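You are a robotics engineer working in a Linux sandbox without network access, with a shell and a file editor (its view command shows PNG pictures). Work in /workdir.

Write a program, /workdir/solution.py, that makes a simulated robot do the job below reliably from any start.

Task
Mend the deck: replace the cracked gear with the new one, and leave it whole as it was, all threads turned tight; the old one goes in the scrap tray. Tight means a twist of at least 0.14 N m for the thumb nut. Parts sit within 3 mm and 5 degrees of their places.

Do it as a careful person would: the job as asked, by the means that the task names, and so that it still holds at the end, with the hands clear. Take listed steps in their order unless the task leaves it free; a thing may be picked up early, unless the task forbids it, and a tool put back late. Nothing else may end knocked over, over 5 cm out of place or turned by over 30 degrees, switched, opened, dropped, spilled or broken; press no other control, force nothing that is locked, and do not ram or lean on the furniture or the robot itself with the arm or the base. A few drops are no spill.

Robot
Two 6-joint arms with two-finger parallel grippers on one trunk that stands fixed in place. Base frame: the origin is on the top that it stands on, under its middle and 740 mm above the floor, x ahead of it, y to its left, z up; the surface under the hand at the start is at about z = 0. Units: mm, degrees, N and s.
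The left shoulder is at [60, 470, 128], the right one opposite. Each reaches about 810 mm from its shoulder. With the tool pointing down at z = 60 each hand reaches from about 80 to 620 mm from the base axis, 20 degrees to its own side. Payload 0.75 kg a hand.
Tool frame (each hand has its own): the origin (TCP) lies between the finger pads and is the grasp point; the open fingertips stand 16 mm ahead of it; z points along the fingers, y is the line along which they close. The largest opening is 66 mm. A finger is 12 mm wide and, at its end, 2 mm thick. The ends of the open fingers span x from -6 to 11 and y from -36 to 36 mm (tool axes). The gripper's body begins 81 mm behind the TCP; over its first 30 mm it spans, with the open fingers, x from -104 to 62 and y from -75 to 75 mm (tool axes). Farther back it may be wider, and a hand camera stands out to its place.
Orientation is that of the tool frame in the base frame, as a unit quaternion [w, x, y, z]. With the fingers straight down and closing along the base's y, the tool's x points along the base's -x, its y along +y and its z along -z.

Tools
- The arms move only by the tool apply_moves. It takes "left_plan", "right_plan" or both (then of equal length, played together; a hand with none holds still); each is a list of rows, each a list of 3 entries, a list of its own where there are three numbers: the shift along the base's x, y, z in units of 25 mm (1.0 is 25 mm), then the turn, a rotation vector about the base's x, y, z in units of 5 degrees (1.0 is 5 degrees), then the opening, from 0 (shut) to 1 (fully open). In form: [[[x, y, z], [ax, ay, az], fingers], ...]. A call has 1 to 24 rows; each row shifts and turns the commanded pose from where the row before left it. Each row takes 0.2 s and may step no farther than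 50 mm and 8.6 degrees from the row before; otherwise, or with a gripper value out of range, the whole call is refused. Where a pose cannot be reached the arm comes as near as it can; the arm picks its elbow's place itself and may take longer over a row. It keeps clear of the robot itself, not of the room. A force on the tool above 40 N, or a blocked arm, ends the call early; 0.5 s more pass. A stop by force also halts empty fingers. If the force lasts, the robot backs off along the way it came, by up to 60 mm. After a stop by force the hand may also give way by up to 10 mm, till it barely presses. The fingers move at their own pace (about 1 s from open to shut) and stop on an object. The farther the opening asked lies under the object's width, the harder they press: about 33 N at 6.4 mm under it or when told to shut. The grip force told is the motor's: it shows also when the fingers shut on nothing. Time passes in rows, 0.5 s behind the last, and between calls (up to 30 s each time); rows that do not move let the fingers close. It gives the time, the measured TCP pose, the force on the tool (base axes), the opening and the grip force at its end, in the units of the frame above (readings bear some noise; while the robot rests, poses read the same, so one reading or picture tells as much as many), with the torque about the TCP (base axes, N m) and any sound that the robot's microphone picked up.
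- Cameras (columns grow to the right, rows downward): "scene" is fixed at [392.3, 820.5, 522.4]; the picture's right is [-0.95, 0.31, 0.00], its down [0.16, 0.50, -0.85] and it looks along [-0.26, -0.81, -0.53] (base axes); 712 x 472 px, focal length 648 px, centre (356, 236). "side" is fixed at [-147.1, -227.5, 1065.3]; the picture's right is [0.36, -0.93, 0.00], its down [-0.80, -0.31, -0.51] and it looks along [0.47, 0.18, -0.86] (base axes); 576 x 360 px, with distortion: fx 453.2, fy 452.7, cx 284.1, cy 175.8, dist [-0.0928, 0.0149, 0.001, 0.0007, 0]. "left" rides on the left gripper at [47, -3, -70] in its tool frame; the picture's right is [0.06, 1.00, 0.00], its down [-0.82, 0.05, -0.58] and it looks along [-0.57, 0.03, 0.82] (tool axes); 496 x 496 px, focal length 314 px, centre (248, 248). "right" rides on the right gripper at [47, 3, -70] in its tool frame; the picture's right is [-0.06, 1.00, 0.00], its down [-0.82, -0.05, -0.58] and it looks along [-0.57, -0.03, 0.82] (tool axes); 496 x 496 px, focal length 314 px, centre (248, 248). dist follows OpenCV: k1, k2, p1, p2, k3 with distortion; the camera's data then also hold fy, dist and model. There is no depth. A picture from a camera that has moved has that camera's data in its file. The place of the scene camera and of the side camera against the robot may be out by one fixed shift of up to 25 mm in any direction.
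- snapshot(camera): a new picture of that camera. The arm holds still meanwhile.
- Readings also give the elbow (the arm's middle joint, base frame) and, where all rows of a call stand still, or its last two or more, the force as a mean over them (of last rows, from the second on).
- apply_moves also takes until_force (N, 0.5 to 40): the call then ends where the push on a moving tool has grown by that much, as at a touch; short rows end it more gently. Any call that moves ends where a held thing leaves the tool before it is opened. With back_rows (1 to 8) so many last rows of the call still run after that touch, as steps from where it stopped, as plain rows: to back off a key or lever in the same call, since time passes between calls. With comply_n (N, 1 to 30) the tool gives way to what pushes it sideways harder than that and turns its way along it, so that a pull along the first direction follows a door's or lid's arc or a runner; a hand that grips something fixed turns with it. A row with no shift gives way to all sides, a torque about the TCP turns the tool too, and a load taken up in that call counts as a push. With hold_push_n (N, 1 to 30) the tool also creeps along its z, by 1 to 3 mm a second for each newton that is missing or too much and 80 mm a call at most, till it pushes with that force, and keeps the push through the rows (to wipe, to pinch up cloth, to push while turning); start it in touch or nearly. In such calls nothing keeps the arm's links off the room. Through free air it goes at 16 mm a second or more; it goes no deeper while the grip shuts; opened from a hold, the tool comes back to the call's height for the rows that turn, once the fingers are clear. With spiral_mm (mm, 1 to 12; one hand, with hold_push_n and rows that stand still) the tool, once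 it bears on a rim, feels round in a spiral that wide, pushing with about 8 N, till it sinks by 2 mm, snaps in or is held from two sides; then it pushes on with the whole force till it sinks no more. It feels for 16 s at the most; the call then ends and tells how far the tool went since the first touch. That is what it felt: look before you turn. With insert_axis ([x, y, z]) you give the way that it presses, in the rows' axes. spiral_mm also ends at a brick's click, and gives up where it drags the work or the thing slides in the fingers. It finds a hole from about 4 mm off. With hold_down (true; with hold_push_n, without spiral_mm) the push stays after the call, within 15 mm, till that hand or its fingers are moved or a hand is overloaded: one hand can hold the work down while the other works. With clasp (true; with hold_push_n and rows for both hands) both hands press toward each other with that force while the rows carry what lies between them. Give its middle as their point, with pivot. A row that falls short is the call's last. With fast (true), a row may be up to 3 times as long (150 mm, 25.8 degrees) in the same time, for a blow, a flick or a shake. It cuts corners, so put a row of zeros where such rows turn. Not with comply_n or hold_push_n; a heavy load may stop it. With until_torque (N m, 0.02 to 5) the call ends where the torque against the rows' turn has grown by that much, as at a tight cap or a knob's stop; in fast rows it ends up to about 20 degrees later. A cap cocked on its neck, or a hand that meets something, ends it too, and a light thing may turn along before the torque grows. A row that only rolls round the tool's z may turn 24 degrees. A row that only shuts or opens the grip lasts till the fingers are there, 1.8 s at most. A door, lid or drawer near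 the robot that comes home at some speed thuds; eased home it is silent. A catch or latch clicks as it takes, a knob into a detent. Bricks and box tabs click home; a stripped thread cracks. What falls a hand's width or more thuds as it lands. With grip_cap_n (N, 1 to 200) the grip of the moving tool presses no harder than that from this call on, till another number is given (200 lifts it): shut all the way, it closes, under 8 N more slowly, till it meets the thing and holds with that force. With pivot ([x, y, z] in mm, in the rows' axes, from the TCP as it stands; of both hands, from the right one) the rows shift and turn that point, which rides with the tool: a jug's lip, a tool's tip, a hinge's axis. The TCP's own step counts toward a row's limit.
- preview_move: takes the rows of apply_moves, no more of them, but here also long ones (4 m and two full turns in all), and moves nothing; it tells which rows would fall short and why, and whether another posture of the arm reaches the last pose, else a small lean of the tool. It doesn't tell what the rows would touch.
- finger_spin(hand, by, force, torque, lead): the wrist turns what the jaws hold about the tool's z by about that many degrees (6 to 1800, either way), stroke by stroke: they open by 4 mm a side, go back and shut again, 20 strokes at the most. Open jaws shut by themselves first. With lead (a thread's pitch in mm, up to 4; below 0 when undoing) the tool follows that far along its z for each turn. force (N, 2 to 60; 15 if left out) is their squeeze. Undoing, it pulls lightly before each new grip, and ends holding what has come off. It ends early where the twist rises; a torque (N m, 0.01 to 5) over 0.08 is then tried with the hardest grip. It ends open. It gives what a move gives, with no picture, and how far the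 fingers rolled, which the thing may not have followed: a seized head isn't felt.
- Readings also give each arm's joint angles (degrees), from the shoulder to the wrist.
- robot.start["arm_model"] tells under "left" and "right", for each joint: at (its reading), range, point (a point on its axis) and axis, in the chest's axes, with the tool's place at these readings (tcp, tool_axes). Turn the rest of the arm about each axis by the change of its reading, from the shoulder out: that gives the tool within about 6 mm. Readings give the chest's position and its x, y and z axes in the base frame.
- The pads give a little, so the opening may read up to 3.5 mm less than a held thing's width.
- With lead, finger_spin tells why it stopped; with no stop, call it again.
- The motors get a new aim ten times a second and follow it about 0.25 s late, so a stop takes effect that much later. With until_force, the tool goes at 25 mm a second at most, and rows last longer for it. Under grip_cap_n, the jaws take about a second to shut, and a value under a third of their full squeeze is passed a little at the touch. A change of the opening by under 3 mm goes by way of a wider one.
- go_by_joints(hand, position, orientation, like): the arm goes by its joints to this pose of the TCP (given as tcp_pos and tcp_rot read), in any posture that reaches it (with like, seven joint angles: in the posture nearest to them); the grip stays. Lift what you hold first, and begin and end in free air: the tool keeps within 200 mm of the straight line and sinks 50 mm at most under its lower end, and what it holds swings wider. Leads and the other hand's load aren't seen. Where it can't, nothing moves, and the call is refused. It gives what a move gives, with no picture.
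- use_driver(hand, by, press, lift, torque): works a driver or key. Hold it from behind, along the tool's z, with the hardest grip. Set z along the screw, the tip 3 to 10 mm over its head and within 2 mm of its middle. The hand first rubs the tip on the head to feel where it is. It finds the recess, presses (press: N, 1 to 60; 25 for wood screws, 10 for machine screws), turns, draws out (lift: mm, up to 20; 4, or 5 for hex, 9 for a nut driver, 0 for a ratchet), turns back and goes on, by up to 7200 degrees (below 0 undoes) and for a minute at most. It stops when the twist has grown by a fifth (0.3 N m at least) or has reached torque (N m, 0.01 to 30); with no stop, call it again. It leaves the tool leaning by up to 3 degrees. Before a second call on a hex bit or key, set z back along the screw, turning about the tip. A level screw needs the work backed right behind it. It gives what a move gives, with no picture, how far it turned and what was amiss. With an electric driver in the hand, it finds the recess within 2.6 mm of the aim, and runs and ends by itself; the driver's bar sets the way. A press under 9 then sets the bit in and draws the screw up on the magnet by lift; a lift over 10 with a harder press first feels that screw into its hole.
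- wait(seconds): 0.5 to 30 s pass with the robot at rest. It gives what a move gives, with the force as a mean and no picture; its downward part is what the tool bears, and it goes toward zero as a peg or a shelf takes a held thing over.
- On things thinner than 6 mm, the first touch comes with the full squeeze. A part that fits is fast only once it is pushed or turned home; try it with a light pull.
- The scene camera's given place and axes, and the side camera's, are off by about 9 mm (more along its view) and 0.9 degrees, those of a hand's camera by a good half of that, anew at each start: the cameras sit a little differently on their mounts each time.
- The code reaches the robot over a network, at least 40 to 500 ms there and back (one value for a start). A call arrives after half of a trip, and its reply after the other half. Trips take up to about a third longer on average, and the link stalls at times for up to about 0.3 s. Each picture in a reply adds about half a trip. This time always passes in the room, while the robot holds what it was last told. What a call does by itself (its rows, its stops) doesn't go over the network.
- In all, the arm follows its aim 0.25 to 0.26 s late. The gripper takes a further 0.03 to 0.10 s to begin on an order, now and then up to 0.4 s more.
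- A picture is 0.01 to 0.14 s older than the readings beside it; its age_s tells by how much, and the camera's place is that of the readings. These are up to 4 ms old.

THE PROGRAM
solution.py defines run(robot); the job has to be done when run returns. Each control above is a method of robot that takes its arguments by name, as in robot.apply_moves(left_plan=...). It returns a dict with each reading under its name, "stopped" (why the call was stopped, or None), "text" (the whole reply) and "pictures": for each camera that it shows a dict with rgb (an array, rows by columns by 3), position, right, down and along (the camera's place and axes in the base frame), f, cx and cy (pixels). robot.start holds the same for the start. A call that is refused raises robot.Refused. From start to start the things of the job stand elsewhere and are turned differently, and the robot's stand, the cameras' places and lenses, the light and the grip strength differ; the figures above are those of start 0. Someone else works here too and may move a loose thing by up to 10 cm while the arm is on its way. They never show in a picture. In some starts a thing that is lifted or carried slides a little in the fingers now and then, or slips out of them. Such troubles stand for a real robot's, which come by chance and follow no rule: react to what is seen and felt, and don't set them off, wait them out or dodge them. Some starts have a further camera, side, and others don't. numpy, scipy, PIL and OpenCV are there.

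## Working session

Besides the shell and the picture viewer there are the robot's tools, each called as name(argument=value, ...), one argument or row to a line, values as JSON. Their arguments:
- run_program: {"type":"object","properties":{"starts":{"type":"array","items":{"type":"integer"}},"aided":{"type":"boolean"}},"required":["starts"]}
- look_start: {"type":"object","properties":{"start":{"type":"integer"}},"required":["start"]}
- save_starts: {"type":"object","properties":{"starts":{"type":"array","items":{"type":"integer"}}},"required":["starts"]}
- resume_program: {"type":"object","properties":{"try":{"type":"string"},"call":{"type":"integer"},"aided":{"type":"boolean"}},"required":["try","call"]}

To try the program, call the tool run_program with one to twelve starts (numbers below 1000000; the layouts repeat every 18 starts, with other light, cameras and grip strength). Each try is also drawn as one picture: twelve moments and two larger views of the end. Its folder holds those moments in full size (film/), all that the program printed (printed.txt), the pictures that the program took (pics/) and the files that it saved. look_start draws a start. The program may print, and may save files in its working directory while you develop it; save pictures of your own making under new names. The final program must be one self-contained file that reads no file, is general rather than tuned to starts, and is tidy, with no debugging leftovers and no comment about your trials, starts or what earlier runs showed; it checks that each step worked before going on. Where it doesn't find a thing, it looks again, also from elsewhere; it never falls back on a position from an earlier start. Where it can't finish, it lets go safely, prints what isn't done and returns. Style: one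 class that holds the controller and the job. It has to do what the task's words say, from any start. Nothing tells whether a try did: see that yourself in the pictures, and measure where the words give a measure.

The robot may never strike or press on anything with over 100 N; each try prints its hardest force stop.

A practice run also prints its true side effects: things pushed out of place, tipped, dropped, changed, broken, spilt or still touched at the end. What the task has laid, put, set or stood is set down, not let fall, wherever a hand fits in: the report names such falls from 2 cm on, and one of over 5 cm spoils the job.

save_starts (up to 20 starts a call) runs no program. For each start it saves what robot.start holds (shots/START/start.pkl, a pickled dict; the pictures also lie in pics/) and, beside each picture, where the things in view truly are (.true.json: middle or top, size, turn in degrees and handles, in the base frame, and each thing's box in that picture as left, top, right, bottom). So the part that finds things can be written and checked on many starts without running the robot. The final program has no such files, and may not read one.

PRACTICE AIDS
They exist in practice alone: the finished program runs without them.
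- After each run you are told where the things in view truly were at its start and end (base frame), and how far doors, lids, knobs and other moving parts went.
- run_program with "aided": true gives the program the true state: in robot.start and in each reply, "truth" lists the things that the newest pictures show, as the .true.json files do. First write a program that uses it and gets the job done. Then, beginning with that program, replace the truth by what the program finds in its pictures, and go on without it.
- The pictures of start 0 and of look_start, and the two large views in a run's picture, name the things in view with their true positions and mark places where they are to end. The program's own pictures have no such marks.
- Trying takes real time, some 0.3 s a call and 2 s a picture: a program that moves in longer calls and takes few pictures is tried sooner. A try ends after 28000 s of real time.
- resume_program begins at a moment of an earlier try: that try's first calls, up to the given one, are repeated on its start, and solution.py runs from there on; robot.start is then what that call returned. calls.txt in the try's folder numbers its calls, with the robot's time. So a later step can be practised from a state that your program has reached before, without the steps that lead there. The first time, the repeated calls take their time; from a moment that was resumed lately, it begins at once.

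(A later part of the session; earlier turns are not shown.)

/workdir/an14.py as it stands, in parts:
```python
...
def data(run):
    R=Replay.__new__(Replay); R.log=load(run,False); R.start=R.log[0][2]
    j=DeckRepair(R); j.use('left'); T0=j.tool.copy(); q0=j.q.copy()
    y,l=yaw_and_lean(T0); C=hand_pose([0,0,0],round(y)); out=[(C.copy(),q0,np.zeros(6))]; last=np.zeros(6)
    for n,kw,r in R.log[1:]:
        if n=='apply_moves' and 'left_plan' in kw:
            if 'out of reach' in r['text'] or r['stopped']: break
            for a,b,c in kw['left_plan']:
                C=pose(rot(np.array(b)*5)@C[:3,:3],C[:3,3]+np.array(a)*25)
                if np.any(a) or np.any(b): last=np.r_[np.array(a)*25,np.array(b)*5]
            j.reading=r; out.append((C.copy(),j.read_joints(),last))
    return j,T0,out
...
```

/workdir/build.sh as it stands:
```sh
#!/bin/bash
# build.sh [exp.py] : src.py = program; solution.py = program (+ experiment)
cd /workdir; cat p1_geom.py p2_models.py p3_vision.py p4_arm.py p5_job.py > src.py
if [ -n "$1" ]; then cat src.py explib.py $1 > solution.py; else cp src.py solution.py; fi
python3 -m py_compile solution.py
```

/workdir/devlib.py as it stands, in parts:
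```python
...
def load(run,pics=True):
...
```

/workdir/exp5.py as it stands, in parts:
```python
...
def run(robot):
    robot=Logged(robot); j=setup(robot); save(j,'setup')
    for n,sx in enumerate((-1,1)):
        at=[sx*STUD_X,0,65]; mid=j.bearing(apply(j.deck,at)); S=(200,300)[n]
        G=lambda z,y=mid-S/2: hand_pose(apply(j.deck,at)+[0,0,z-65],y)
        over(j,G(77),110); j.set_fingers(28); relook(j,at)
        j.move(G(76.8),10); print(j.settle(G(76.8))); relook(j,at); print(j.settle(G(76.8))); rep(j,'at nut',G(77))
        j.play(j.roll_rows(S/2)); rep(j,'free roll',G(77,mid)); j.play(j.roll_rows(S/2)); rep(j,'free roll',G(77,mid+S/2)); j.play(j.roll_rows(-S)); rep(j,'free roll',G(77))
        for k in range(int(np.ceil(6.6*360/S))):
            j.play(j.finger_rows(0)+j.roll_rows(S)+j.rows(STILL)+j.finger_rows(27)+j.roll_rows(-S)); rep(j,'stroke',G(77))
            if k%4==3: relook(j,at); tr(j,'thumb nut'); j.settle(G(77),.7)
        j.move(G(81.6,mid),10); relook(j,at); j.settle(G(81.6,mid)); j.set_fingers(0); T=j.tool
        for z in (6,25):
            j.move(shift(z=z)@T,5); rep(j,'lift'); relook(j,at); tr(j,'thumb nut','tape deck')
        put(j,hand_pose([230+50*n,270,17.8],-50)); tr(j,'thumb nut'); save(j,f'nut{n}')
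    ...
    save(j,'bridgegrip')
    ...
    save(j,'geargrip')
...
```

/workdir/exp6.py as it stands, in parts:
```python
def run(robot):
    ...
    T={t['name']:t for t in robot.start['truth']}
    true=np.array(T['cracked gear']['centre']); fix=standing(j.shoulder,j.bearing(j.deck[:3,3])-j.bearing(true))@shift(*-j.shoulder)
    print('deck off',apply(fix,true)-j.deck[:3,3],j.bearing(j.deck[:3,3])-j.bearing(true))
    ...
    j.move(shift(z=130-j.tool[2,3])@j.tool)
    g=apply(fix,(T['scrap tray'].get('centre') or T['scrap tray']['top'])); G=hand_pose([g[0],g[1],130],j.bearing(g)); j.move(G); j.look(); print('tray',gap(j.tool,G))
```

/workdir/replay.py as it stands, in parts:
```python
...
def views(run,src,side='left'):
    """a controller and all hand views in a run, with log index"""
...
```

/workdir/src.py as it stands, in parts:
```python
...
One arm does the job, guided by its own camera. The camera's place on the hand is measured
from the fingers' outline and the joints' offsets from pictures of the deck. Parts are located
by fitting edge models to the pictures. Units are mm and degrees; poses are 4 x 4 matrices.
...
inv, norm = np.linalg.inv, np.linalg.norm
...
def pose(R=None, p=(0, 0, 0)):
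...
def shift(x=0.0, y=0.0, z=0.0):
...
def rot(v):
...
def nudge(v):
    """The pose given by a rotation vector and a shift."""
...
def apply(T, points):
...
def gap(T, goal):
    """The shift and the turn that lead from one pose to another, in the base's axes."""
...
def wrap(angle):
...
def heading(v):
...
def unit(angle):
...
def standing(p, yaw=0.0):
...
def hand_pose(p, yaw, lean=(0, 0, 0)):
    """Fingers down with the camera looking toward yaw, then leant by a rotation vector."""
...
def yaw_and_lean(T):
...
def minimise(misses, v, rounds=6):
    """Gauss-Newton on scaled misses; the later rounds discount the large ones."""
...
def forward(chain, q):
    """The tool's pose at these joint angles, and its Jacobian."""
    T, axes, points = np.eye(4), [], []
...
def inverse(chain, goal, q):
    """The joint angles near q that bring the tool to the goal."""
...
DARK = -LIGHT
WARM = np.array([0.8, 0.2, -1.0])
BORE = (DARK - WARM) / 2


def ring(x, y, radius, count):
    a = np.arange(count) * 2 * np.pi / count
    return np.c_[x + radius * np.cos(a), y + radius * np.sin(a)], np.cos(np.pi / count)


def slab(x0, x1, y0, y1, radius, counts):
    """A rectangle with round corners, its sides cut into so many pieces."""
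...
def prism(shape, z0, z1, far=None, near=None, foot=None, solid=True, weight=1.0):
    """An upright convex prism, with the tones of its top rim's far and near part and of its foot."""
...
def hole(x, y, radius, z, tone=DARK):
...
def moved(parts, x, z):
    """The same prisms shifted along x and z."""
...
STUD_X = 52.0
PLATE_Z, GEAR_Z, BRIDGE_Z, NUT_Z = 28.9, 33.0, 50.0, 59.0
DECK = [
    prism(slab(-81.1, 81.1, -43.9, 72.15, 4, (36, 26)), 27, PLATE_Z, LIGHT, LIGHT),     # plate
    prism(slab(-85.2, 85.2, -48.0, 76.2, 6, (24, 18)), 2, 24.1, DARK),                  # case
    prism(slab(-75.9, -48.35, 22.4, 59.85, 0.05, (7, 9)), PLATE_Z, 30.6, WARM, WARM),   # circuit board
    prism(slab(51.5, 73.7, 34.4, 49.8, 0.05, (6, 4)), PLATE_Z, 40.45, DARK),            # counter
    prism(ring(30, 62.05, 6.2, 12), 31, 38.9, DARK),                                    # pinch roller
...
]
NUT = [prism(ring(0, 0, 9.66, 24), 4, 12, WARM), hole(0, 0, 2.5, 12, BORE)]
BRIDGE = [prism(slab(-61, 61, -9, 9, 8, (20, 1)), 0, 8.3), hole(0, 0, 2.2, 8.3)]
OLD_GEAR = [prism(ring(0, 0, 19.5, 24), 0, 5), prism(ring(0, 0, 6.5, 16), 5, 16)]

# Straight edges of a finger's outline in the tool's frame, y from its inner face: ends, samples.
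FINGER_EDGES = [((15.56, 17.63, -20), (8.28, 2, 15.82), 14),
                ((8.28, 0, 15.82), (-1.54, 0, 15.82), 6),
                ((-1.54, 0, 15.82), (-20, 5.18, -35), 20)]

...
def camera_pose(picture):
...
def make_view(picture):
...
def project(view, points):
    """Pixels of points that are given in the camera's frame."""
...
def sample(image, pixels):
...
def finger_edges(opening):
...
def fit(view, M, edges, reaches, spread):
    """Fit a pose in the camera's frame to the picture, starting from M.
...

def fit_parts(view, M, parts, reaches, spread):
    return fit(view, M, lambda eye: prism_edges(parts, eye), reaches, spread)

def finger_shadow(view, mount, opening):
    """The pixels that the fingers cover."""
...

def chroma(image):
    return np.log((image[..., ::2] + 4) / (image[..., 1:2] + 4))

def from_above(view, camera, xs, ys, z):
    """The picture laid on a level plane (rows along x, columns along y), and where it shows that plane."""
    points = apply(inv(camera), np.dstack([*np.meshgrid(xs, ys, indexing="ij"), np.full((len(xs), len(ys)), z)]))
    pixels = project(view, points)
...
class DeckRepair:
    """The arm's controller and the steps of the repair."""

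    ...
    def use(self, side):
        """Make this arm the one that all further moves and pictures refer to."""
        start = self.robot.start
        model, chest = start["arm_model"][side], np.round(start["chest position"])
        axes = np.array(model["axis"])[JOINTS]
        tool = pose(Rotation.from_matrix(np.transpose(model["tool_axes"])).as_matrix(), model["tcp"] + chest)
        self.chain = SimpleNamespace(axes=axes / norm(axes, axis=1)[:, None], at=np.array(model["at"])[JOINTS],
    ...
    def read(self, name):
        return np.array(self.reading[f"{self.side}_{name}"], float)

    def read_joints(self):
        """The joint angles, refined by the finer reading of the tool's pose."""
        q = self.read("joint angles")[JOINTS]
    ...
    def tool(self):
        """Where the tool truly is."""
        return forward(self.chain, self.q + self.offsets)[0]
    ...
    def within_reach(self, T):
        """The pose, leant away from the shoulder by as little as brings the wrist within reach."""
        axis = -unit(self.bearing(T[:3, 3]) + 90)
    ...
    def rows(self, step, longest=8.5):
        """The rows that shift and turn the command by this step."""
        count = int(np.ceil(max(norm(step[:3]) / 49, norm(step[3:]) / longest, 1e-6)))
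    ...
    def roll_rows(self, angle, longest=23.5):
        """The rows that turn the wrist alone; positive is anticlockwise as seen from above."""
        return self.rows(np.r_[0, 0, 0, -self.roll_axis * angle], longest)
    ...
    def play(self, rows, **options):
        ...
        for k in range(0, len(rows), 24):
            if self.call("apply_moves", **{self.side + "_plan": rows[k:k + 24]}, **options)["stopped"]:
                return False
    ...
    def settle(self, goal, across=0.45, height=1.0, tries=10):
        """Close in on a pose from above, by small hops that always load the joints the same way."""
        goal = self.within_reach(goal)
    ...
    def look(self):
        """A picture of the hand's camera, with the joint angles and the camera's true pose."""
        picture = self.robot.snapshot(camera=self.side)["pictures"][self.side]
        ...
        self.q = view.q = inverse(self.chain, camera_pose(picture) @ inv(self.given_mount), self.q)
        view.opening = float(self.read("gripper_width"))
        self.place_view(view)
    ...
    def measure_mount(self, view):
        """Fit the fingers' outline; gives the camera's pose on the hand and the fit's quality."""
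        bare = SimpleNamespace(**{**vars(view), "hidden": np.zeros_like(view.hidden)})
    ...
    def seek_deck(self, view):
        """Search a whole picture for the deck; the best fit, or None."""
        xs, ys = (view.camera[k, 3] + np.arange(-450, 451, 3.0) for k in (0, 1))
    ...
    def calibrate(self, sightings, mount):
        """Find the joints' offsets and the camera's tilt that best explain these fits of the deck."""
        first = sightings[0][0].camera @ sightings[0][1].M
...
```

```bash
cd /workdir && mkdir -p old && cp p*.py explib.py old/ && python3 - <<'E'
import re
s=open('p2_models.py').read()
s=s.replace('''BORE = (DARK - WARM) / 2
''','''BORE = (DARK - WARM) / 2
PALE = np.array([1.0, -0.4, 0.2])
RED = np.array([1.0, -1.0, 0.0])

# Tints: the least and the most log(red / green) and log(blue / green), counted from those of the mat.
NEUTRAL_TINT = (0.12, -0.03), (0.34, 0.25)
YELLOW_TINT = (0.2, -2.0), (0.8, -0.15)
RED_TINT = (0.6, -0.3), (3.0, 0.3)
''')
a=s.index('NUT = [')
b=s.index('# Straight edges of a finger')
s=s[:a]+'''NUT = [prism(ring(0, 0, 9.66, 24), 4, 12, WARM), hole(0, 0, 2.5, 12, BORE)]
BRIDGE = [prism(slab(-61, 61, -9, 9, 8, (20, 1)), 0, 8.3, PALE), hole(0, 0, 2.2, 8.3)]
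NEW_GEAR = [prism(ring(0, 0, 20, 40), 0, 5, PALE, PALE), prism(ring(0, 0, 7.5, 16), 5, 16), hole(0, 0, 2.2, 16)]
OLD_GEAR = [prism(ring(0, 0, 20, 40), 0, 5, WARM), prism(ring(0, 0, 7.5, 16), 5, 16), hole(0, 0, 2.2, 16)]
TRAY = [prism(slab(-40, 40, -50, 50, 5, (14, 18)), 0, 20, RED)]
TRAY_FLOOR = 4.0

'''+s[b:]
open('p2_models.py','w').write(s)
s=open('p3_vision.py').read()
s=s.replace('''def chroma(image):''','''def shape_shadow(view, M, shape):
    """The pixels that a shape covers at this pose in the camera's frame."""
    mask = np.zeros(view.hidden.shape, np.uint8)
    for part in shape:
        corners = np.vstack([np.c_[part.middle, np.full(len(part.middle), z)] for z in (part.z0, part.z1)])
        cv2.fillConvexPoly(mask, cv2.convexHull(project(view, apply(M, corners)).round().astype(np.int32)), 1)
    return cv2.dilate(mask, np.ones((13, 13), np.uint8)) > 0


def outside(part, yaw, points):
    """How far these points of a level plane lie outside a prism that is turned by yaw."""
    return (points @ (part.normal @ rot([0, 0, yaw])[:2, :2].T).T - part.offset).max(-1)


def square_grid(reach, step):
    return np.dstack(np.meshgrid(*[np.arange(-int(reach / step), int(reach / step) + 1) * step] * 2, indexing="ij"))


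def share(mask, zone):
    """For each cell, the share of a zone around it that lies in the mask."""
    return cv2.filter2D(mask.astype(np.float32), -1, (zone / zone.sum()).astype(np.float32), borderType=cv2.BORDER_CONSTANT)


def chroma(image):''')
open('p3_vision.py','w').write(s)
E
cat > p4_arm.py <<'E'
# ---------------------------------------------------------------- the job

JOINTS = [0, 1, 3, 4, 5, 6]
DEAD_BAND = np.array([0.06, 0.55, 0.28, 0.22, 0.05, 0.05])    # a joint's command leads it by this much
SAG = np.array([0, 0.115, 0.063, 0, 0, 0])                    # and by this much more for each mm of lift per degree
WRIST_REACH, TOOL_LENGTH = 596.0, 200.0
WRIST_TURN = 160.0
FULL_OPENING = 66.0
TRAVEL_Z = 112.0
STILL, UP = np.zeros(6), np.eye(6)[2]

# The bench's map, and the places (distance and bearing from the shoulder) from which it is surveyed.
CELL = 4.0
MAP_X, MAP_Y = np.arange(-100, 700, CELL), np.arange(-300, 700, CELL)
MAP = np.dstack(np.meshgrid(MAP_X, MAP_Y, indexing="ij"))
SURVEY_Z = 320.0
SURVEY = [(150, 0), (140, -45), (130, -85), (330, -80), (400, -62), (350, -35)]

NUT_RADIUS = 158.0          # nearer to the shoulder than this the hand can't turn a nut
LOOSE_NUT_Z = 63.8          # where a nut rests on its stud before the thread takes
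STROKE, STROKE_Z, PITCH = 235.0, 79.0, 0.8


def loose_part(name, shape, tint, grip_z=0.0, width=0.0, seat=None, fitted=False, round=True):
    """A thing of the job; grip_z is the grasp point's height over its foot, seat its place on the deck."""
    return SimpleNamespace(name=name, shape=shape, tint=tint, grip_z=grip_z, width=width, seat=seat,
                           fitted=fitted, round=round, pose=None)


class DeckRepair:
    """The arm's controller and the steps of the repair."""

    def __init__(self, robot):
        self.robot = robot
        self.reading = robot.start
        self.mat = self.deck = self.held = self.in_hand = None
        self.clear = np.zeros(MAP.shape[:2], bool)
        self.nuts = [loose_part("thumb nut", NUT, YELLOW_TINT, 19.0, 18.8, shift(x, 0, NUT_Z), True) for x in (-STUD_X, STUD_X)]
        self.bridge = loose_part("bridge", BRIDGE, NEUTRAL_TINT, 18.0, 17.5, shift(z=BRIDGE_Z), True, False)
        self.old_gear = loose_part("cracked gear", OLD_GEAR, YELLOW_TINT, 23.0, 14.5, shift(z=GEAR_Z), True)
        self.new_gear = loose_part("new gear", NEW_GEAR, NEUTRAL_TINT, 23.0, 14.5, shift(z=GEAR_Z))
        self.tray = loose_part("scrap tray", TRAY, RED_TINT, round=False)
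        self.parts = [*self.nuts, self.bridge, self.old_gear, self.new_gear, self.tray]

    # ------------------------------------------------------------ the arm

    def use(self, side):
        """Make this arm the one that all further moves and pictures refer to."""
        start = self.robot.start
        model, chest = start["arm_model"][side], np.round(start["chest position"])
        axes = np.array(model["axis"])[JOINTS]
        tool = pose(Rotation.from_matrix(np.transpose(model["tool_axes"])).as_matrix(), model["tcp"] + chest)
        self.chain = SimpleNamespace(axes=axes / norm(axes, axis=1)[:, None], at=np.array(model["at"])[JOINTS],
                                     points=np.array(model["point"])[JOINTS] + chest, tool=tool)
        self.side, self.shoulder = side, self.chain.points[1]
        self.given_mount = inv(tool) @ camera_pose(start["pictures"][side])
        self.mount = self.given_mount
        self.offsets, self.slack = np.zeros(6), np.zeros(6)
        self.opening, self.roll_axis = FULL_OPENING, -UP[:3]
        self.q = self.read_joints()

    def read(self, name):
        return np.array(self.reading[f"{self.side}_{name}"], float)

    def read_joints(self):
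        """The joint angles, refined by the finer reading of the tool's pose."""
        q = self.read("joint angles")[JOINTS]
        T, J = forward(self.chain, q)
        told = pose(Rotation.from_quat(np.roll(self.read("tcp_rot"), -1)).as_matrix(), self.read("tcp_pos"))
        weights = 1 / np.repeat([0.1, 0.06], 3) ** 2
        return q + np.linalg.solve(J.T @ (J * weights[:, None]) + np.eye(6) / 0.04 ** 2, J.T @ (weights * gap(T, told)))

    @property
    def tool(self):
        """Where the tool truly is."""
        return forward(self.chain, self.q + self.offsets)[0]

    def bearing(self, T):
        return heading(T[:2, 3] - self.shoulder[:2])

    def radius(self, T):
        return norm(T[:2, 3] - self.shoulder[:2])

    def within_reach(self, T):
        """The pose, leant away from the shoulder by as little as brings the wrist within reach."""
        axis = -unit(self.bearing(T) + 90)
        for angle in np.arange(0, 60, 0.2):
            leant = pose(rot(axis * angle) @ T[:3, :3], T[:3, 3])
            if norm(apply(leant, [0, 0, -TOOL_LENGTH]) - self.shoulder) <= WRIST_REACH:
                break
        return leant

    def path(self, start, goal, pace):
        """Poses on the straight way to the goal, turning so that the wrist never passes its stop."""
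        ends = []
        for T in (start, goal):
            yaw, lean = yaw_and_lean(T)
            ends.append(np.r_[T[:3, 3], self.bearing(T) + wrap(yaw - self.bearing(T)), lean])
        way = ends[1] - ends[0]
        count = int(max(1, np.ceil(norm(way[:3]) / pace), np.ceil(norm(way[3:]) / 7.8)))
        return [self.within_reach(hand_pose(v[:3], v[3], v[4:])) for v in np.linspace(*ends, count + 1)[1:]]

    def call(self, control, **arguments):
        self.reading = getattr(self.robot, control)(**arguments)
        self.q = self.read_joints()
        return self.reading

    def row(self, step):
        return [(step[:3] / 25).tolist(), (step[3:] / 5).tolist(), self.opening / FULL_OPENING]

    def rows(self, step, longest=8.5):
        """The rows that shift and turn the command by this step."""
        count = int(np.ceil(max(norm(step[:3]) / 49, norm(step[3:]) / longest, 1e-6)))
        self.roll_axis = rot(step[3:]) @ self.roll_axis
        return [self.row(step / count)] * count

    def roll_rows(self, angle, longest=23.6):
        """The rows that turn the wrist alone; positive is anticlockwise as seen from above."""
        return self.rows(np.r_[0, 0, 0, -self.roll_axis * angle], longest)

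    def finger_rows(self, opening):
        self.opening = opening
        return self.rows(STILL)

    def play(self, rows, **options):
        """False if a call was stopped or fell short."""
        for k in range(0, len(rows), 24):
            reply = self.call("apply_moves", **{self.side + "_plan": rows[k:k + 24]}, **options)
            if reply["stopped"] or "out of reach" in reply["text"]:
                return False
        return True

    def step(self, steps, **options):
        return self.play([row for step in steps for row in self.rows(step)], **options)

    def command_for(self, q, slack):
        """The commanded pose under which the soft joints come to rest at these angles."""
        return forward(self.chain, q + slack + SAG * forward(self.chain, q)[1][2])[0]

    def steps_along(self, poses):
        """The command's steps that lead the tool along these poses, and the joints' aims at the end."""
        q, slack = self.q, self.slack
        aims = [self.command_for(q, slack)]
        for T in poses:
            ahead = inverse(self.chain, T, q + self.offsets) - self.offsets
            slack = np.where(np.abs(ahead - q) > 0.03, np.sign(ahead - q) * DEAD_BAND, slack)
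            q = ahead
            aims.append(self.command_for(q, slack))
        return [gap(a, b) for a, b in zip(aims, aims[1:])], q + slack

    def follow(self, poses):
        """Send the tool along these poses. False if it was stopped."""
        steps, aims = self.steps_along(poses)
        done = self.step(steps + [STILL])
        self.slack = np.clip(aims - self.q, -DEAD_BAND, DEAD_BAND) * done
        if not done:
            self.roll_axis = self.command_for(self.q, self.slack)[:3, 2]
        return done

    def move(self, goal, pace=20.0):
        return self.follow(self.path(self.tool, goal, pace))

    def way_over(self, goal, height):
        """The poses that lead up to the height of travel and on to a place above the goal."""
        start, poses = self.tool, []
        if start[2, 3] < TRAVEL_Z - 6:
            poses = self.path(start, shift(z=TRAVEL_Z - start[2, 3]) @ start, 25)
        return poses + self.path(poses[-1] if poses else start, shift(z=height - goal[2, 3]) @ goal, 40)

    def travel(self, goal, height=TRAVEL_Z):
        return self.follow(self.way_over(goal, height))

    def can_reach(self, goal):
        """Whether the hand gets to this pose, and a little nearer to the shoulder, without meeting the robot."""
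        way = self.way_over(goal, TRAVEL_Z)
        poses = way[::-5][::-1] + [self.within_reach(shift(*unit(self.bearing(goal)) * -k) @ goal) for k in (0, 5)]
        rows = [self.row(step) for step in self.steps_along(poses)[0]]
        return "fall short" not in self.robot.preview_move(**{self.side + "_plan": rows})["text"]

    def settle(self, goal, across=0.5, height=1.0, turn=0.8, tries=8):
        """Close in on a pose from above, by small hops that always load the joints the same way."""
        goal = self.within_reach(goal)
        for k in range(tries + 1):
            miss = gap(self.tool, goal)
            if norm(miss[:2]) < across and abs(miss[2]) < height and norm(miss[3:5]) < 0.8 and abs(miss[5]) < turn:
                return True
            if k == tries or not self.step([miss * (0.8 if k < 2 else 0.6) + 8 * UP, STILL, -4 * UP, -4 * UP, STILL]):
                return False

    def set_fingers(self, opening, **options):
        self.play(self.finger_rows(opening), **options)

E
cat > p5_see.py <<'E'
    # ------------------------------------------------------------ seeing

    def look(self):
        """A picture of the hand's camera, with the joint angles and the camera's true pose."""
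        picture = self.robot.snapshot(camera=self.side)["pictures"][self.side]
        view = make_view(picture)
        self.q = view.q = inverse(self.chain, camera_pose(picture) @ inv(self.given_mount), self.q)
        view.opening = float(self.read("gripper_width"))
        self.place_view(view)
        return view

    def place_view(self, view):
        view.camera = forward(self.chain, view.q + self.offsets)[0] @ self.mount
        view.hidden = view.fingers = finger_shadow(view, self.mount, view.opening)
        if self.held:
            view.hidden = view.fingers | shape_shadow(view, inv(self.mount) @ self.in_hand, self.held.shape)

    def measure_mount(self, view):
        """Fit the fingers' outline; gives the camera's pose on the hand and the fit's quality."""
        bare = SimpleNamespace(**{**vars(view), "hidden": np.zeros_like(view.hidden)})
        rows = finger_edges(view.opening)
        rows[:, :3], rows[:, 3:6] = apply(inv(self.given_mount), rows[:, :3]), rows[:, 3:6] @ self.given_mount[:3, :3]
        shifts = np.mgrid[-12:12.1:1, -12:12.1:1, -26:26.1:2].reshape(3, -1).T
        pixels = project(view, rows[:, :3] + shifts[:, None])
        along = project(view, rows[:, :3] + rows[:, 3:6]) - project(view, rows[:, :3])
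        across = 4 * np.c_[-along[:, 1], along[:, 0]] / norm(along, axis=1)[:, None]
        level = np.log(view.image.mean(2) + 10)
        contrast = np.clip(sample(level, pixels + across) - sample(level, pixels - across), -0.7, 0.7)
        found = fit(bare, shift(*shifts[contrast.mean(1).argmax()]), lambda eye: rows, (8, 6, 3, 2), (0.4, 0.4, 0.4, 4, 4, 8))
        return self.given_mount @ inv(found.M), found.quality

    def learn_mat(self, views):
        tints = np.vstack([chroma(view.image)[~view.hidden & (view.image[..., 1] > 50)][::7] for view in views])
        self.mat = np.median(tints[(tints[:, 0] < -0.12) & (tints[:, 1] < 0)], axis=0)

    def is_mat(self, image):
        return (norm(chroma(image) - self.mat, axis=-1) < 0.11) & (image[..., 1] > 30)

    def has_tint(self, image, tint):
        tints = chroma(image) - self.mat
        return ((tints > tint[0]) & (tints < tint[1])).all(-1)

    def map_bench(self, view):
        """Which cells of the map this picture shows, and which of them as bare mat."""
        image, seen = from_above(view, MAP_X, MAP_Y, 0)
        return seen, seen & self.is_mat(image)

    def note_bench(self, view, around):
        """Bring the map up to date near a place."""
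        seen, mat = self.map_bench(view)
        self.clear = np.where(seen & (norm(MAP - around[:2, 3], axis=2) < 80), mat, self.clear)

    def deck_shape(self):
        return DECK + [prism for part in self.parts if part.fitted for prism in moved(part.shape, part.seat[0, 3], part.seat[2, 3])]

    def seek_deck(self, view):
        """Search a whole picture for the deck; the best fit, or None."""
        xs, ys = (view.camera[k, 3] + np.arange(-450, 451, 3.0) for k in (0, 1))
        image, seen = from_above(view, xs, ys, PLATE_Z)
        mat = self.is_mat(image) & seen
        if mat.sum() < 500:
            return None
        dark = seen & (image.max(2) < 0.65 * np.median(image[mat][:, 1]))
        matness, darkness = (seen * (2.0 * mask - 1) for mask in (mat, dark))
        grid, guesses = square_grid(135, 3.0), []
        for yaw in range(0, 360, 8):
            x, y = grid @ unit(yaw)[:2], grid @ unit(yaw + 90)[:2]
            out = np.maximum(np.abs(x) - 85, np.abs(y - 14) - 62)
            reels, bare = np.hypot(np.abs(x) - 21, y - 30) < 15, (out < -8) & (y < -22)
            score = (share(matness, (out > 8) & (out < 24)) - share(matness, out < -3)
                     + (share(darkness, reels) - share(darkness, bare)) / 2)
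            i, j = np.unravel_index(score.argmax(), score.shape)
            guesses.append((score[i, j], standing([xs[i], ys[j], 0], yaw)))
        best = max((fit_shape(view, inv(view.camera) @ guess, self.deck_shape(), (16, 12, 8, 6, 4, 3, 2, 2), (4, 4, 8, 15, 15, 15))
                    for _, guess in sorted(guesses, key=lambda guess: -guess[0])[:5]), key=lambda found: found.quality)
        return best if best.quality > 0.6 and best.count > 100 else None

    def fit_deck(self, view, slack=1.0):
        """Fit the deck near its last place; slack widens how far its tilt and height may differ."""
        guess, best = inv(view.camera) @ self.deck, None
        for reaches, turn, slide in (((4, 3, 2, 2), 0.5, 2), ((12, 8, 5, 3, 2, 2), 2, 6), ((30, 20, 12, 8, 5, 3, 2, 2), 4, 12)):
            found = fit_shape(view, guess, self.deck_shape(), reaches, (0.1 * slack, 0.1 * slack, turn, slide, slide, 0.25 * slack))
            if best is None or found.quality > best.quality:
                best = found
            if best.quality > 0.8:
                break
        return best

    def calibrate(self, sightings, mount):
        """Find the joints' offsets and the camera's tilt that best explain these fits of the deck."""
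        first = sightings[0][0].camera @ sightings[0][1].M
        middle = shift(z=45)
        spread = np.r_[0.01, 1.5, 1.5, 2.5, 2.5, 2.5, 0.3, 0.3, 0.3, 0.2, 0.2, 0.3]
        about_tips = inv(mount) @ shift(z=10)

        def unpack(v):
            deck = standing([*(first[:2, 3] + v[12:14]), 0], heading(first[:3, 0]) + v[14])
            return v[:6], mount @ about_tips @ nudge(v[6:12]) @ inv(about_tips), deck

        def misses(v):
            offsets, camera, deck = unpack(v)
            rows = [gap(deck @ middle, forward(self.chain, view.q + offsets)[0] @ camera @ found.M @ middle)
                    / np.hypot(np.roll(found.error, 3) * 2, np.repeat([0.3, 0.15], 3)) for view, found in sightings]
            return np.r_[np.ravel(rows), v[:12] / spread]

        solved = minimise(misses, np.zeros(15))
        self.offsets, self.mount, self.deck = unpack(solved)
        return np.sqrt(np.mean(misses(solved) ** 2))

    def seek_part(self, view, part, near=None, reach=400):
        """Search a picture for a thing that lies on the mat; its pose and the fit's quality, or None."""
        body = part.shape[0]
        cell = 2.5 if reach > 200 else 1.5
        xs, ys = ((view.camera if near is None else near)[k, 3] + np.arange(-reach, reach, cell) for k in (0, 1))
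        image, seen = from_above(view, xs, ys, body.z1)
        like, mat = seen & self.has_tint(image, part.tint), seen & self.is_mat(image)
        grid, guesses = square_grid(norm(body.middle, axis=1).max() + 12, cell), []
        for yaw in (0,) if part.round else range(0, 180, 5):
            out = outside(body, yaw, grid)
            around = (out > 3) & (out < 11)
            score = share(like, out < -1) * share(mat, around) * (1 - share(like, around))
            for _ in range(3 if part.round else 1):
                i, j = np.unravel_index(score.argmax(), score.shape)
                guesses.append((score[i, j], standing([xs[i], ys[j], 0], yaw)))
                score[np.hypot(xs[:, None] - xs[i], ys - ys[j]) < 20] = 0
        found = []
        for score, guess in sorted(guesses, key=lambda guess: -guess[0])[:3]:
            if score > 0.25:
                fitted = fit_shape(view, inv(view.camera) @ guess, part.shape, (8, 5, 3, 2), (0.3, 0.3, 5, 4, 4, 2))
                found.append(SimpleNamespace(pose=view.camera @ fitted.M, quality=fitted.quality, score=score))
        return found

E
sed -i 's/def fit_parts(view, M, parts, reaches, spread):/def fit_shape(view, M, shape, reaches, spread):/; s/lambda eye: prism_edges(parts, eye), reaches, spread)/lambda eye: prism_edges(shape, eye), reaches, spread)/; s/def from_above(view, camera, xs, ys, z)/def from_above(view, xs, ys, z)/; s/points = apply(inv(camera), np.dstack/points = apply(inv(view.camera), np.dstack/' p3_vision.py
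rm p5_job.py; echo > p6_job.py
sed -i 's/p5_job.py/p5_see.py p6_job.py/' build.sh; ./build.sh
cat > an17.py <<'E'
import src,pickle,time; from src import *; from replay import *
for s in (0,2,3,6,8,9,11,12,13,15,16,17):
    R,j,V=views(f'014_start{s}',src)
    t=time.time(); m,q=j.measure_mount(V[1]); print(s,'mount %.2f'%q,gap(j.given_mount,m),'%.2fs'%(time.time()-t))
    if s==0: continue
    vars(j).update(pickle.load(open(f'runs/014_start{s}/state_setup.pkl','rb')))
    for v in V: j.place_view(v)
    T={t['name']:np.array(t.get('centre') or t['top']) for t in R.start['truth']}
    fix=standing(j.shoulder,j.bearing(j.deck)-j.bearing(shift(*T['cracked gear'])))@shift(*-j.shoulder)
    for p,n in ((j.new_gear,'gear'),(j.tray,'scrap tray')):
        out=[]
        for k,v in enumerate(V):
            if k in range(5,10): continue
            for f in j.seek_part(v,p): 
                e=f.pose[:3,3]-apply(fix,T[n])*[1,1,0]; out.append('%d:%.2f/%.2f(%s)'%(k,f.score,f.quality,'%.1f %.1f %.1f'%tuple(e) if norm(e)<20 else 'WRONG'))
        print('   ',n,' '.join(out))
E
time python3 an17.py
```

```text
0 mount 1.00 [-7.38  6.2  13.09  0.03 -0.21  0.18] 0.16s
2 mount 1.00 [  7.89  -2.39 -11.42  -0.15  -0.19  -0.2 ] 0.11s
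    gear 0:0.26/0.27(WRONG) 1:1.00/1.00(-1.7 5.7 1.8) 1:0.31/0.17(WRONG) 1:0.28/0.10(WRONG) 2:0.57/1.00(-1.6 4.3 0.8) 2:0.41/0.10(WRONG) 2:0.38/0.27(WRONG) 3:0.36/0.18(WRONG) 3:0.31/0.16(WRONG) 3:0.30/0.19(WRONG) 4:0.29/0.39(WRONG) 4:0.26/0.38(WRONG) 4:0.26/0.06(WRONG) 10:0.99/0.92(-1.4 6.2 2.0) 10:0.28/0.25(WRONG) 10:0.25/0.42(WRONG) 11:1.00/0.71(-2.7 5.2 -0.3) 11:0.26/0.20(WRONG) 12:1.00/0.69(-0.9 6.2 -0.0) 12:0.26/0.26(WRONG) 13:1.00/0.58(-2.5 4.3 -1.2) 13:0.37/0.27(WRONG) 14:0.30/0.11(WRONG) 14:0.25/0.52(WRONG)
    scrap tray 1:0.58/1.00(1.0 5.7 -0.5) 1:0.57/1.00(1.0 5.7 -0.5) 1:0.53/1.00(1.1 5.7 -0.5) 2:0.67/1.00(1.0 4.3 -0.5) 2:0.65/1.00(0.9 4.4 -0.3) 2:0.61/1.00(0.8 4.4 -0.2) 3:0.57/0.97(1.9 5.2 -0.7) 3:0.56/1.00(1.9 5.2 -0.7) 3:0.52/1.00(1.9 5.2 -0.8) 4:0.42/0.95(1.8 5.2 -0.7) 4:0.42/0.95(1.8 5.2 -0.6) 4:0.41/0.36(4.9 4.5 -0.0) 10:0.68/0.92(0.3 7.6 0.6) 10:0.64/0.95(0.5 6.5 -0.2) 10:0.64/0.92(0.3 7.6 0.6) 11:0.68/0.92(-0.2 7.4 0.0) 11:0.62/0.92(-0.2 7.5 0.1) 11:0.62/0.92(-0.1 7.4 0.0) 12:0.65/0.92(0.3 7.4 0.1) 12:0.60/0.92(0.3 7.4 0.1) 12:0.58/0.92(0.3 7.3 0.1) 14:0.87/0.86(1.1 5.6 -0.8) 14:0.85/0.86(1.1 5.6 -0.8) 14:0.80/0.86(1.1 5.6 -0.9)
3 mount 0.97 [-1.89 -2.25  1.14  0.06  0.25 -0.49] 0.14s
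    gear 1:1.00/1.00(1.5 4.1 0.8) 1:0.28/0.04(WRONG) 1:0.27/0.17(WRONG) 2:0.30/0.17(WRONG) 2:0.28/0.10(WRONG) 2:0.27/0.22(WRONG) 3:1.00/1.00(-0.5 2.2 1.7) 3:0.38/0.16(WRONG) 3:0.34/0.29(WRONG) 4:1.00/1.00(1.3 2.2 1.0) 4:0.29/0.18(WRONG) 4:0.28/0.21(WRONG) 10:1.00/0.90(1.1 1.0 1.0) 11:1.00/0.90(0.5 1.0 2.0) 12:1.00/0.69(1.0 0.3 -0.9) 13:1.00/1.00(1.0 1.4 1.8) 13:0.30/0.05(WRONG) 14:0.28/0.25(WRONG) 14:0.26/0.43(WRONG)
    scrap tray 1:0.57/0.95(3.7 6.9 1.7) 1:0.54/0.95(3.4 7.4 2.1) 1:0.49/0.95(3.5 7.3 2.1) 3:0.38/0.90(0.7 2.2 1.0) 3:0.36/0.89(1.0 2.2 0.9) 3:0.34/0.75(-4.4 1.6 0.3) 4:0.74/1.00(4.6 2.5 -0.0) 4:0.73/1.00(4.6 2.4 -0.0) 4:0.66/1.00(4.6 2.4 -0.0) 10:0.71/1.00(4.0 0.1 -1.6) 10:0.67/1.00(4.0 0.1 -1.6) 10:0.61/1.00(4.0 0.0 -1.6) 11:0.64/1.00(3.5 -1.0 -1.9) 11:0.63/1.00(3.5 -1.1 -1.9) 11:0.58/1.00(3.5 -1.0 -1.9) 12:0.65/1.00(3.3 -1.1 -1.8) 12:0.63/1.00(3.3 -1.1 -1.8) 12:0.59/1.00(3.3 -1.1 -1.8) 13:0.32/0.00(WRONG) 13:0.32/0.03(WRONG) 13:0.32/0.00(WRONG) 14:0.85/0.93(2.6 0.4 -1.3) 14:0.84/0.93(2.6 0.3 -1.3) 14:0.77/0.93(2.6 0.3 -1.3)
6 mount 0.99 [ 4.78 -0.04 -0.38  0.04  0.2   0.13] 0.08s
    gear 0:1.00/1.00(-0.3 0.4 1.9) 1:1.00/1.00(-0.4 -0.6 1.9) 1:0.25/0.23(WRONG) 3:0.38/0.07(WRONG) 3:0.33/0.25(WRONG) 3:0.31/0.44(WRONG) 4:1.00/1.00(0.1 -1.3 2.4) 4:0.28/0.15(WRONG) 4:0.28/0.08(WRONG) 10:1.00/0.88(0.6 -0.2 2.9) 10:0.26/0.18(WRONG) 10:0.26/0.13(WRONG) 11:1.00/0.67(-0.7 -1.3 -0.3) 11:0.25/0.02(WRONG) 12:0.99/0.71(1.0 -0.7 -0.2) 13:1.00/0.63(-0.8 -2.3 -1.3) 14:0.30/0.13(WRONG) 14:0.28/0.18(WRONG)
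    scrap tray 1:0.36/0.22(-15.0 2.2 0.1) 1:0.36/0.39(-11.8 3.5 -0.3) 1:0.36/0.81(-11.6 5.8 -0.7) 2:0.48/0.51(-8.3 7.0 0.3) 2:0.47/0.46(-10.1 5.6 -0.8) 2:0.47/0.49(-10.1 5.9 -0.4) 3:0.89/1.00(0.9 -0.6 0.8) 3:0.84/1.00(0.9 -0.6 0.8) 3:0.81/1.00(0.9 -0.6 0.8) 4:0.85/0.97(1.1 -0.4 -0.1) 4:0.81/0.97(1.1 -0.4 -0.1) 4:0.72/0.97(1.1 -0.4 -0.1) 13:0.46/0.13(WRONG) 13:0.45/0.10(WRONG) 13:0.45/0.06(WRONG) 14:0.94/0.89(0.6 -0.7 -0.4) 14:0.91/0.89(0.6 -0.7 -0.4) 14:0.86/0.89(0.6 -0.7 -0.4)
8 mount 0.99 [ 2.88 -1.16  1.43  0.25 -0.52 -0.13] 0.14s
    gear 0:0.82/1.00(3.8 -0.0 1.5) 1:1.00/1.00(1.1 0.7 1.5) 1:0.32/0.23(WRONG) 1:0.25/0.21(WRONG) 2:0.26/0.14(WRONG) 3:0.28/0.12(WRONG) 3:0.28/0.20(WRONG) 3:0.27/0.10(WRONG) 4:1.00/1.00(0.7 -0.5 1.8) 4:0.27/0.21(WRONG) 4:0.27/0.19(WRONG) 10:1.00/0.98(1.2 0.8 3.9) 10:0.28/0.06(WRONG) 11:1.00/0.73(2.0 0.3 0.0) 12:1.00/0.63(0.1 0.1 -0.2) 13:0.99/0.58(0.6 -0.7 -0.2) 13:0.26/0.28(WRONG) 13:0.25/0.08(9.4 14.6 0.2) 14:0.29/0.31(WRONG) 14:0.28/0.15(WRONG) 14:0.26/0.24(WRONG)
    scrap tray 3:0.61/0.97(3.0 -1.0 0.5) 3:0.59/1.00(3.0 -1.0 0.5) 3:0.55/1.00(3.0 -1.0 0.5) 4:0.30/0.10(WRONG) 4:0.30/0.12(WRONG) 4:0.30/0.11(WRONG) 10:0.35/0.67(WRONG) 10:0.35/0.66(WRONG) 10:0.34/0.67(WRONG) 11:0.30/0.59(WRONG) 11:0.29/0.59(WRONG) 11:0.29/0.58(WRONG) 12:0.28/0.63(WRONG) 12:0.28/0.00(WRONG) 12:0.28/0.11(WRONG) 13:0.41/0.36(WRONG) 13:0.40/0.07(WRONG) 13:0.40/0.03(WRONG) 14:0.51/0.95(2.1 -0.7 -1.3) 14:0.49/0.95(2.1 -0.7 -1.3) 14:0.49/0.33(3.3 3.9 0.0)
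9 mount 0.96 [-8.69  2.83  3.93 -0.7   0.12 -0.  ] 0.13s
    gear 1:1.00/1.00(-1.4 1.9 -0.2) 1:0.32/0.28(WRONG) 1:0.29/0.22(WRONG) 2:0.29/0.23(WRONG) 2:0.27/0.27(WRONG) 2:0.25/0.34(WRONG) 3:1.00/1.00(2.4 -1.4 -0.2) 3:0.34/0.12(WRONG) 3:0.32/0.22(WRONG) 4:1.00/1.00(0.8 0.9 -1.2) 4:0.36/0.29(WRONG) 4:0.27/0.20(WRONG) 10:1.00/0.83(-0.2 -0.9 -3.2) 10:0.30/0.35(WRONG) 10:0.25/0.17(WRONG) 11:1.00/0.69(-0.5 -1.5 -3.2) 11:0.27/0.15(WRONG) 12:1.00/0.51(-0.7 0.3 -1.7) 13:1.00/1.00(0.2 0.2 1.4) 14:0.31/0.33(WRONG) 14:0.30/0.30(WRONG)
    scrap tray 1:0.55/0.62(-11.2 13.8 -0.9) 1:0.53/0.62(-11.3 13.9 -1.0) 1:0.50/0.62(WRONG) 3:0.40/0.95(-2.3 -1.9 0.5) 3:0.40/0.90(-2.3 -2.0 0.4) 3:0.38/0.60(-11.6 -7.6 0.1) 4:0.79/1.00(-2.7 2.1 -0.7) 4:0.73/1.00(-2.7 2.1 -0.7) 4:0.72/1.00(-2.7 2.0 -0.7) 10:0.69/0.90(-4.0 3.8 0.0) 10:0.67/0.90(-4.0 3.8 -0.0) 10:0.63/0.90(-4.0 3.9 0.0) 11:0.62/0.90(-5.0 5.9 0.1) 11:0.60/0.90(-5.0 5.9 0.1) 11:0.56/0.90(-5.0 5.9 0.1) 12:0.60/0.90(-5.6 7.8 0.3) 12:0.58/0.90(-5.5 7.8 0.3) 12:0.55/0.90(-5.6 7.8 0.3) 14:0.95/0.95(-1.6 -0.5 -2.2) 14:0.91/0.95(-1.6 -0.5 -2.2) 14:0.90/0.95(-1.6 -0.5 -2.2)
11 mount 0.98 [ 0.74  1.53  0.   -0.14 -0.1  -0.31] 0.15s
    gear 0:0.31/0.32(WRONG) 1:0.31/0.06(WRONG) 1:0.30/0.25(WRONG) 1:0.28/0.32(WRONG) 2:1.00/1.00(-0.5 0.2 0.7) 2:0.29/0.29(WRONG) 2:0.27/0.12(WRONG) 3:1.00/1.00(-0.4 -0.1 1.7) 3:0.29/0.20(WRONG) 3:0.28/0.12(WRONG) 4:0.99/1.00(-0.3 -0.1 0.9) 4:0.28/0.19(WRONG) 4:0.28/0.17(WRONG) 10:0.99/0.90(0.2 0.1 1.2) 10:0.33/0.13(WRONG) 10:0.32/0.16(WRONG) 11:0.99/0.85(0.1 -1.8 -2.7) 11:0.30/0.16(WRONG) 11:0.30/0.09(WRONG) 12:0.99/0.89(0.3 1.0 1.8) 13:1.00/0.62(-0.5 -0.6 -0.9)
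    scrap tray 3:0.57/1.00(-2.7 -3.0 0.4) 3:0.56/1.00(-2.7 -3.0 0.5) 3:0.55/1.00(-2.7 -3.0 0.5) 14:0.37/0.21(WRONG) 14:0.36/0.21(WRONG) 14:0.36/0.21(WRONG)
12 mount 0.99 [-7.84 -2.11  6.61 -0.19  0.23 -0.69] 0.13s
    gear 1:1.00/1.00(1.2 -4.1 2.0) 1:0.29/0.25(WRONG) 1:0.27/0.08(WRONG) 2:0.33/0.24(WRONG) 2:0.27/0.12(WRONG) 2:0.25/0.17(WRONG) 3:0.36/0.26(WRONG) 3:0.35/0.06(WRONG) 3:0.30/0.53(WRONG) 4:1.00/1.00(2.2 -4.3 1.9) 4:0.37/0.25(WRONG) 4:0.28/0.22(WRONG) 10:1.00/0.88(2.3 -3.4 1.1) 11:0.99/0.79(1.7 -5.4 -1.9) 12:1.00/0.59(1.3 -4.4 -1.6) 13:1.00/0.96(2.6 -3.7 1.7) 13:0.28/0.10(WRONG) 14:0.29/0.20(WRONG)
    scrap tray 1:0.34/0.23(WRONG) 1:0.33/0.25(WRONG) 1:0.33/0.21(WRONG) 3:0.37/0.51(WRONG) 3:0.36/0.53(WRONG) 3:0.35/0.51(WRONG) 4:0.59/0.97(-2.0 -0.9 1.2) 4:0.57/0.97(-2.1 -0.5 1.6) 4:0.55/0.97(-2.0 -0.8 1.3) 10:0.49/1.00(-2.8 -3.3 -2.5) 10:0.48/0.67(WRONG) 10:0.48/0.67(WRONG) 11:0.49/1.00(-3.4 -3.7 -2.4) 11:0.48/1.00(-3.4 -3.7 -2.4) 11:0.47/1.00(-3.5 -3.8 -2.4) 12:0.58/0.39(WRONG) 12:0.57/0.50(WRONG) 12:0.57/0.37(WRONG) 13:0.32/0.08(WRONG) 13:0.32/0.10(WRONG) 13:0.32/0.16(WRONG) 14:0.34/0.51(-1.4 -8.6 0.5) 14:0.33/0.48(0.1 -9.3 -0.4) 14:0.32/0.53(-3.8 -7.6 1.6)
13 mount 1.00 [-1.76 -4.66  5.87 -0.42 -0.27 -0.37] 0.09s
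    gear 0:1.00/1.00(-3.3 6.1 1.5) 0:0.28/0.26(WRONG) 1:1.00/1.00(-3.1 6.6 0.9) 1:0.33/0.28(WRONG) 1:0.32/0.15(WRONG) 2:0.59/1.00(-2.5 6.0 0.7) 2:0.34/0.14(WRONG) 2:0.29/0.23(WRONG) 3:0.29/0.17(WRONG) 3:0.28/0.14(WRONG) 3:0.27/0.23(WRONG) 4:0.25/0.23(WRONG) 4:0.25/0.39(WRONG) 10:0.27/0.19(WRONG) 11:1.00/0.81(-3.3 6.1 -0.8) 11:0.31/0.39(WRONG) 12:1.00/0.61(-4.0 6.7 -0.6) 12:0.25/0.38(WRONG) 13:0.99/0.59(-3.3 5.7 -1.0) 14:1.00/0.54(-2.9 7.3 -0.3) 14:0.30/0.15(WRONG) 15:0.29/0.10(WRONG) 15:0.28/0.18(WRONG) 15:0.26/0.15(WRONG)
    scrap tray 1:0.26/0.29(WRONG) 1:0.26/0.21(8.3 11.0 0.4) 1:0.25/0.33(10.9 15.0 0.1) 2:0.61/0.96(3.9 4.6 1.2) 2:0.60/0.96(3.9 4.5 1.1) 2:0.54/0.96(3.9 4.5 1.1) 3:0.76/0.98(4.2 2.7 -1.0) 3:0.74/0.98(4.2 2.7 -1.2) 3:0.69/0.98(4.2 2.8 -1.0) 4:0.25/0.41(WRONG) 4:0.25/0.44(WRONG) 4:0.25/0.22(WRONG) 10:0.43/0.80(WRONG) 10:0.43/0.83(WRONG) 10:0.43/0.83(WRONG) 11:0.25/0.04(WRONG) 11:0.25/0.05(WRONG) 15:0.79/0.84(4.3 3.8 -0.5) 15:0.76/0.83(4.3 3.8 -0.4) 15:0.71/0.84(4.3 3.9 -0.4)
15 mount 0.99 [ 6.4   1.4  -4.73 -0.09  0.46 -0.18] 0.12s
    gear 0:1.00/1.00(-3.0 7.3 1.7) 1:1.00/1.00(-2.9 7.0 1.4) 1:0.32/0.20(WRONG) 1:0.28/0.21(WRONG) 2:0.52/0.26(-8.9 1.4 0.0) 2:0.40/0.29(WRONG) 2:0.39/0.27(WRONG) 3:0.43/0.16(WRONG) 3:0.36/0.08(WRONG) 3:0.32/0.12(WRONG) 4:0.30/0.14(WRONG) 4:0.29/0.17(WRONG) 4:0.29/0.13(WRONG) 10:0.29/0.26(WRONG) 10:0.28/0.05(WRONG) 10:0.27/0.19(WRONG) 11:1.00/1.00(-2.6 6.5 1.9) 11:0.27/0.12(WRONG) 11:0.25/0.14(WRONG) 12:1.00/0.96(-2.6 7.0 2.4) 12:0.25/0.23(WRONG) 13:1.00/1.00(-2.5 7.1 2.2) 13:0.33/0.35(WRONG) 14:0.99/0.65(-2.3 4.8 -1.4) 15:0.36/0.14(3.4 -1.7 0.4) 15:0.29/0.14(WRONG) 15:0.27/0.19(WRONG)
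    scrap tray 1:0.84/0.97(-1.0 7.1 0.1) 1:0.78/1.00(-0.8 6.9 -0.2) 1:0.78/1.00(-1.0 7.1 0.1) 2:0.68/1.00(-1.3 7.7 1.9) 2:0.63/1.00(-1.3 7.7 1.9) 2:0.62/1.00(-1.2 7.7 1.8) 3:0.44/1.00(-1.1 6.9 -0.0) 3:0.43/0.96(-1.3 6.8 0.3) 3:0.42/0.96(-1.5 6.6 0.6) 4:0.79/0.99(-1.1 6.7 1.2) 4:0.74/0.99(-1.1 6.7 1.2) 4:0.73/0.99(-1.1 6.7 1.2) 11:0.74/1.00(-1.1 5.9 -1.0) 11:0.71/1.00(-1.1 5.9 -1.0) 11:0.70/1.00(-1.1 5.9 -1.0) 12:0.57/0.98(-1.1 5.4 -1.4) 12:0.57/0.98(-1.1 5.4 -1.4) 12:0.56/0.98(-1.1 5.5 -1.4) 13:0.55/0.96(-1.2 5.3 -1.3) 13:0.53/0.96(-1.3 5.3 -1.3) 13:0.53/0.36(-7.2 17.9 -0.5) 14:0.47/0.32(WRONG) 14:0.47/0.30(WRONG) 14:0.47/0.30(WRONG) 15:0.85/0.92(-1.4 6.1 -0.8) 15:0.81/0.93(-1.4 6.1 -0.8) 15:0.81/0.93(-1.4 6.1 -0.8)
16 mount 0.96 [ 0.75 -1.08  1.14 -0.47 -0.1  -0.12] 0.10s
    gear 0:0.28/0.29(WRONG) 1:1.00/1.00(-0.1 -7.0 1.6) 1:0.30/0.24(WRONG) 1:0.28/0.14(WRONG) 2:0.27/0.11(WRONG) 2:0.27/0.21(WRONG) 3:1.00/1.00(-0.8 -7.4 2.7) 3:0.37/0.13(WRONG) 3:0.35/0.29(WRONG) 4:1.00/1.00(0.0 -7.0 2.2) 4:0.30/0.09(WRONG) 4:0.29/0.11(WRONG) 10:0.99/0.88(2.6 -9.0 0.1) 10:0.25/0.11(12.8 6.7 -0.6) 11:1.00/0.92(2.7 -10.7 -3.2) 11:0.25/0.18(WRONG) 12:1.00/0.64(1.5 -7.9 1.3) 13:0.89/0.63(1.7 -7.4 1.0) 14:0.34/0.08(WRONG) 14:0.30/0.22(WRONG) 14:0.30/0.10(WRONG)
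    scrap tray 1:0.44/1.00(-1.3 -3.9 1.9) 1:0.42/1.00(-1.9 -2.9 2.7) 1:0.41/0.66(-6.5 6.1 1.5) 3:0.33/1.00(-1.7 -6.1 1.1) 3:0.33/0.15(-18.8 1.2 0.6) 3:0.32/0.19(WRONG) 4:0.67/1.00(-0.3 -6.0 0.2) 4:0.65/1.00(-0.2 -6.1 0.1) 4:0.64/1.00(-0.1 -6.4 -0.3) 10:0.38/0.27(WRONG) 10:0.38/0.28(WRONG) 10:0.38/0.32(WRONG) 11:0.42/0.02(WRONG) 11:0.42/0.26(WRONG) 11:0.42/0.03(WRONG) 12:0.40/0.37(WRONG) 12:0.40/0.37(WRONG) 12:0.40/0.31(WRONG) 13:0.55/0.57(18.4 1.7 0.6) 13:0.54/0.57(18.3 1.7 0.5) 13:0.54/0.59(18.2 1.6 0.5) 14:0.86/0.91(-0.4 -4.6 0.1) 14:0.83/0.91(-0.4 -4.6 0.1) 14:0.81/0.93(-0.4 -4.6 0.1)
17 mount 0.98 [ 8.18  1.53 -8.43 -0.41 -0.33  0.17] 0.13s
    gear 0:0.27/0.29(WRONG) 0:0.26/0.15(WRONG) 0:0.26/0.16(WRONG) 1:0.36/0.28(WRONG) 1:0.28/0.30(WRONG) 1:0.28/0.15(WRONG) 2:0.37/0.11(WRONG) 2:0.32/0.28(WRONG) 2:0.31/0.14(WRONG) 3:0.40/0.25(WRONG) 3:0.36/0.08(WRONG) 3:0.34/0.22(WRONG) 4:0.29/0.25(WRONG) 4:0.28/0.18(WRONG) 4:0.28/0.15(WRONG) 10:1.00/0.87(-1.7 -0.9 -1.5) 11:1.00/0.77(-2.8 -0.7 -0.6) 12:1.00/0.83(-2.4 0.1 1.5) 13:1.00/0.71(-2.4 -0.4 -1.1) 13:0.26/0.19(WRONG) 14:0.28/0.24(WRONG)
    scrap tray 1:0.27/0.19(WRONG) 1:0.27/0.25(WRONG) 1:0.27/0.20(WRONG) 3:0.84/1.00(0.6 0.5 -0.9) 3:0.81/1.00(0.6 0.5 -1.0) 3:0.78/1.00(0.6 0.5 -0.9) 4:0.77/1.00(1.2 0.5 0.7) 4:0.75/1.00(1.2 0.4 0.7) 4:0.71/1.00(1.2 0.4 0.7) 14:0.89/0.91(0.6 0.3 -0.9) 14:0.86/0.89(0.6 0.3 -0.8) 14:0.84/0.91(0.6 0.3 -0.9)
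real	2m36.606s
user	2m35.427s
sys	0m0.889s
```

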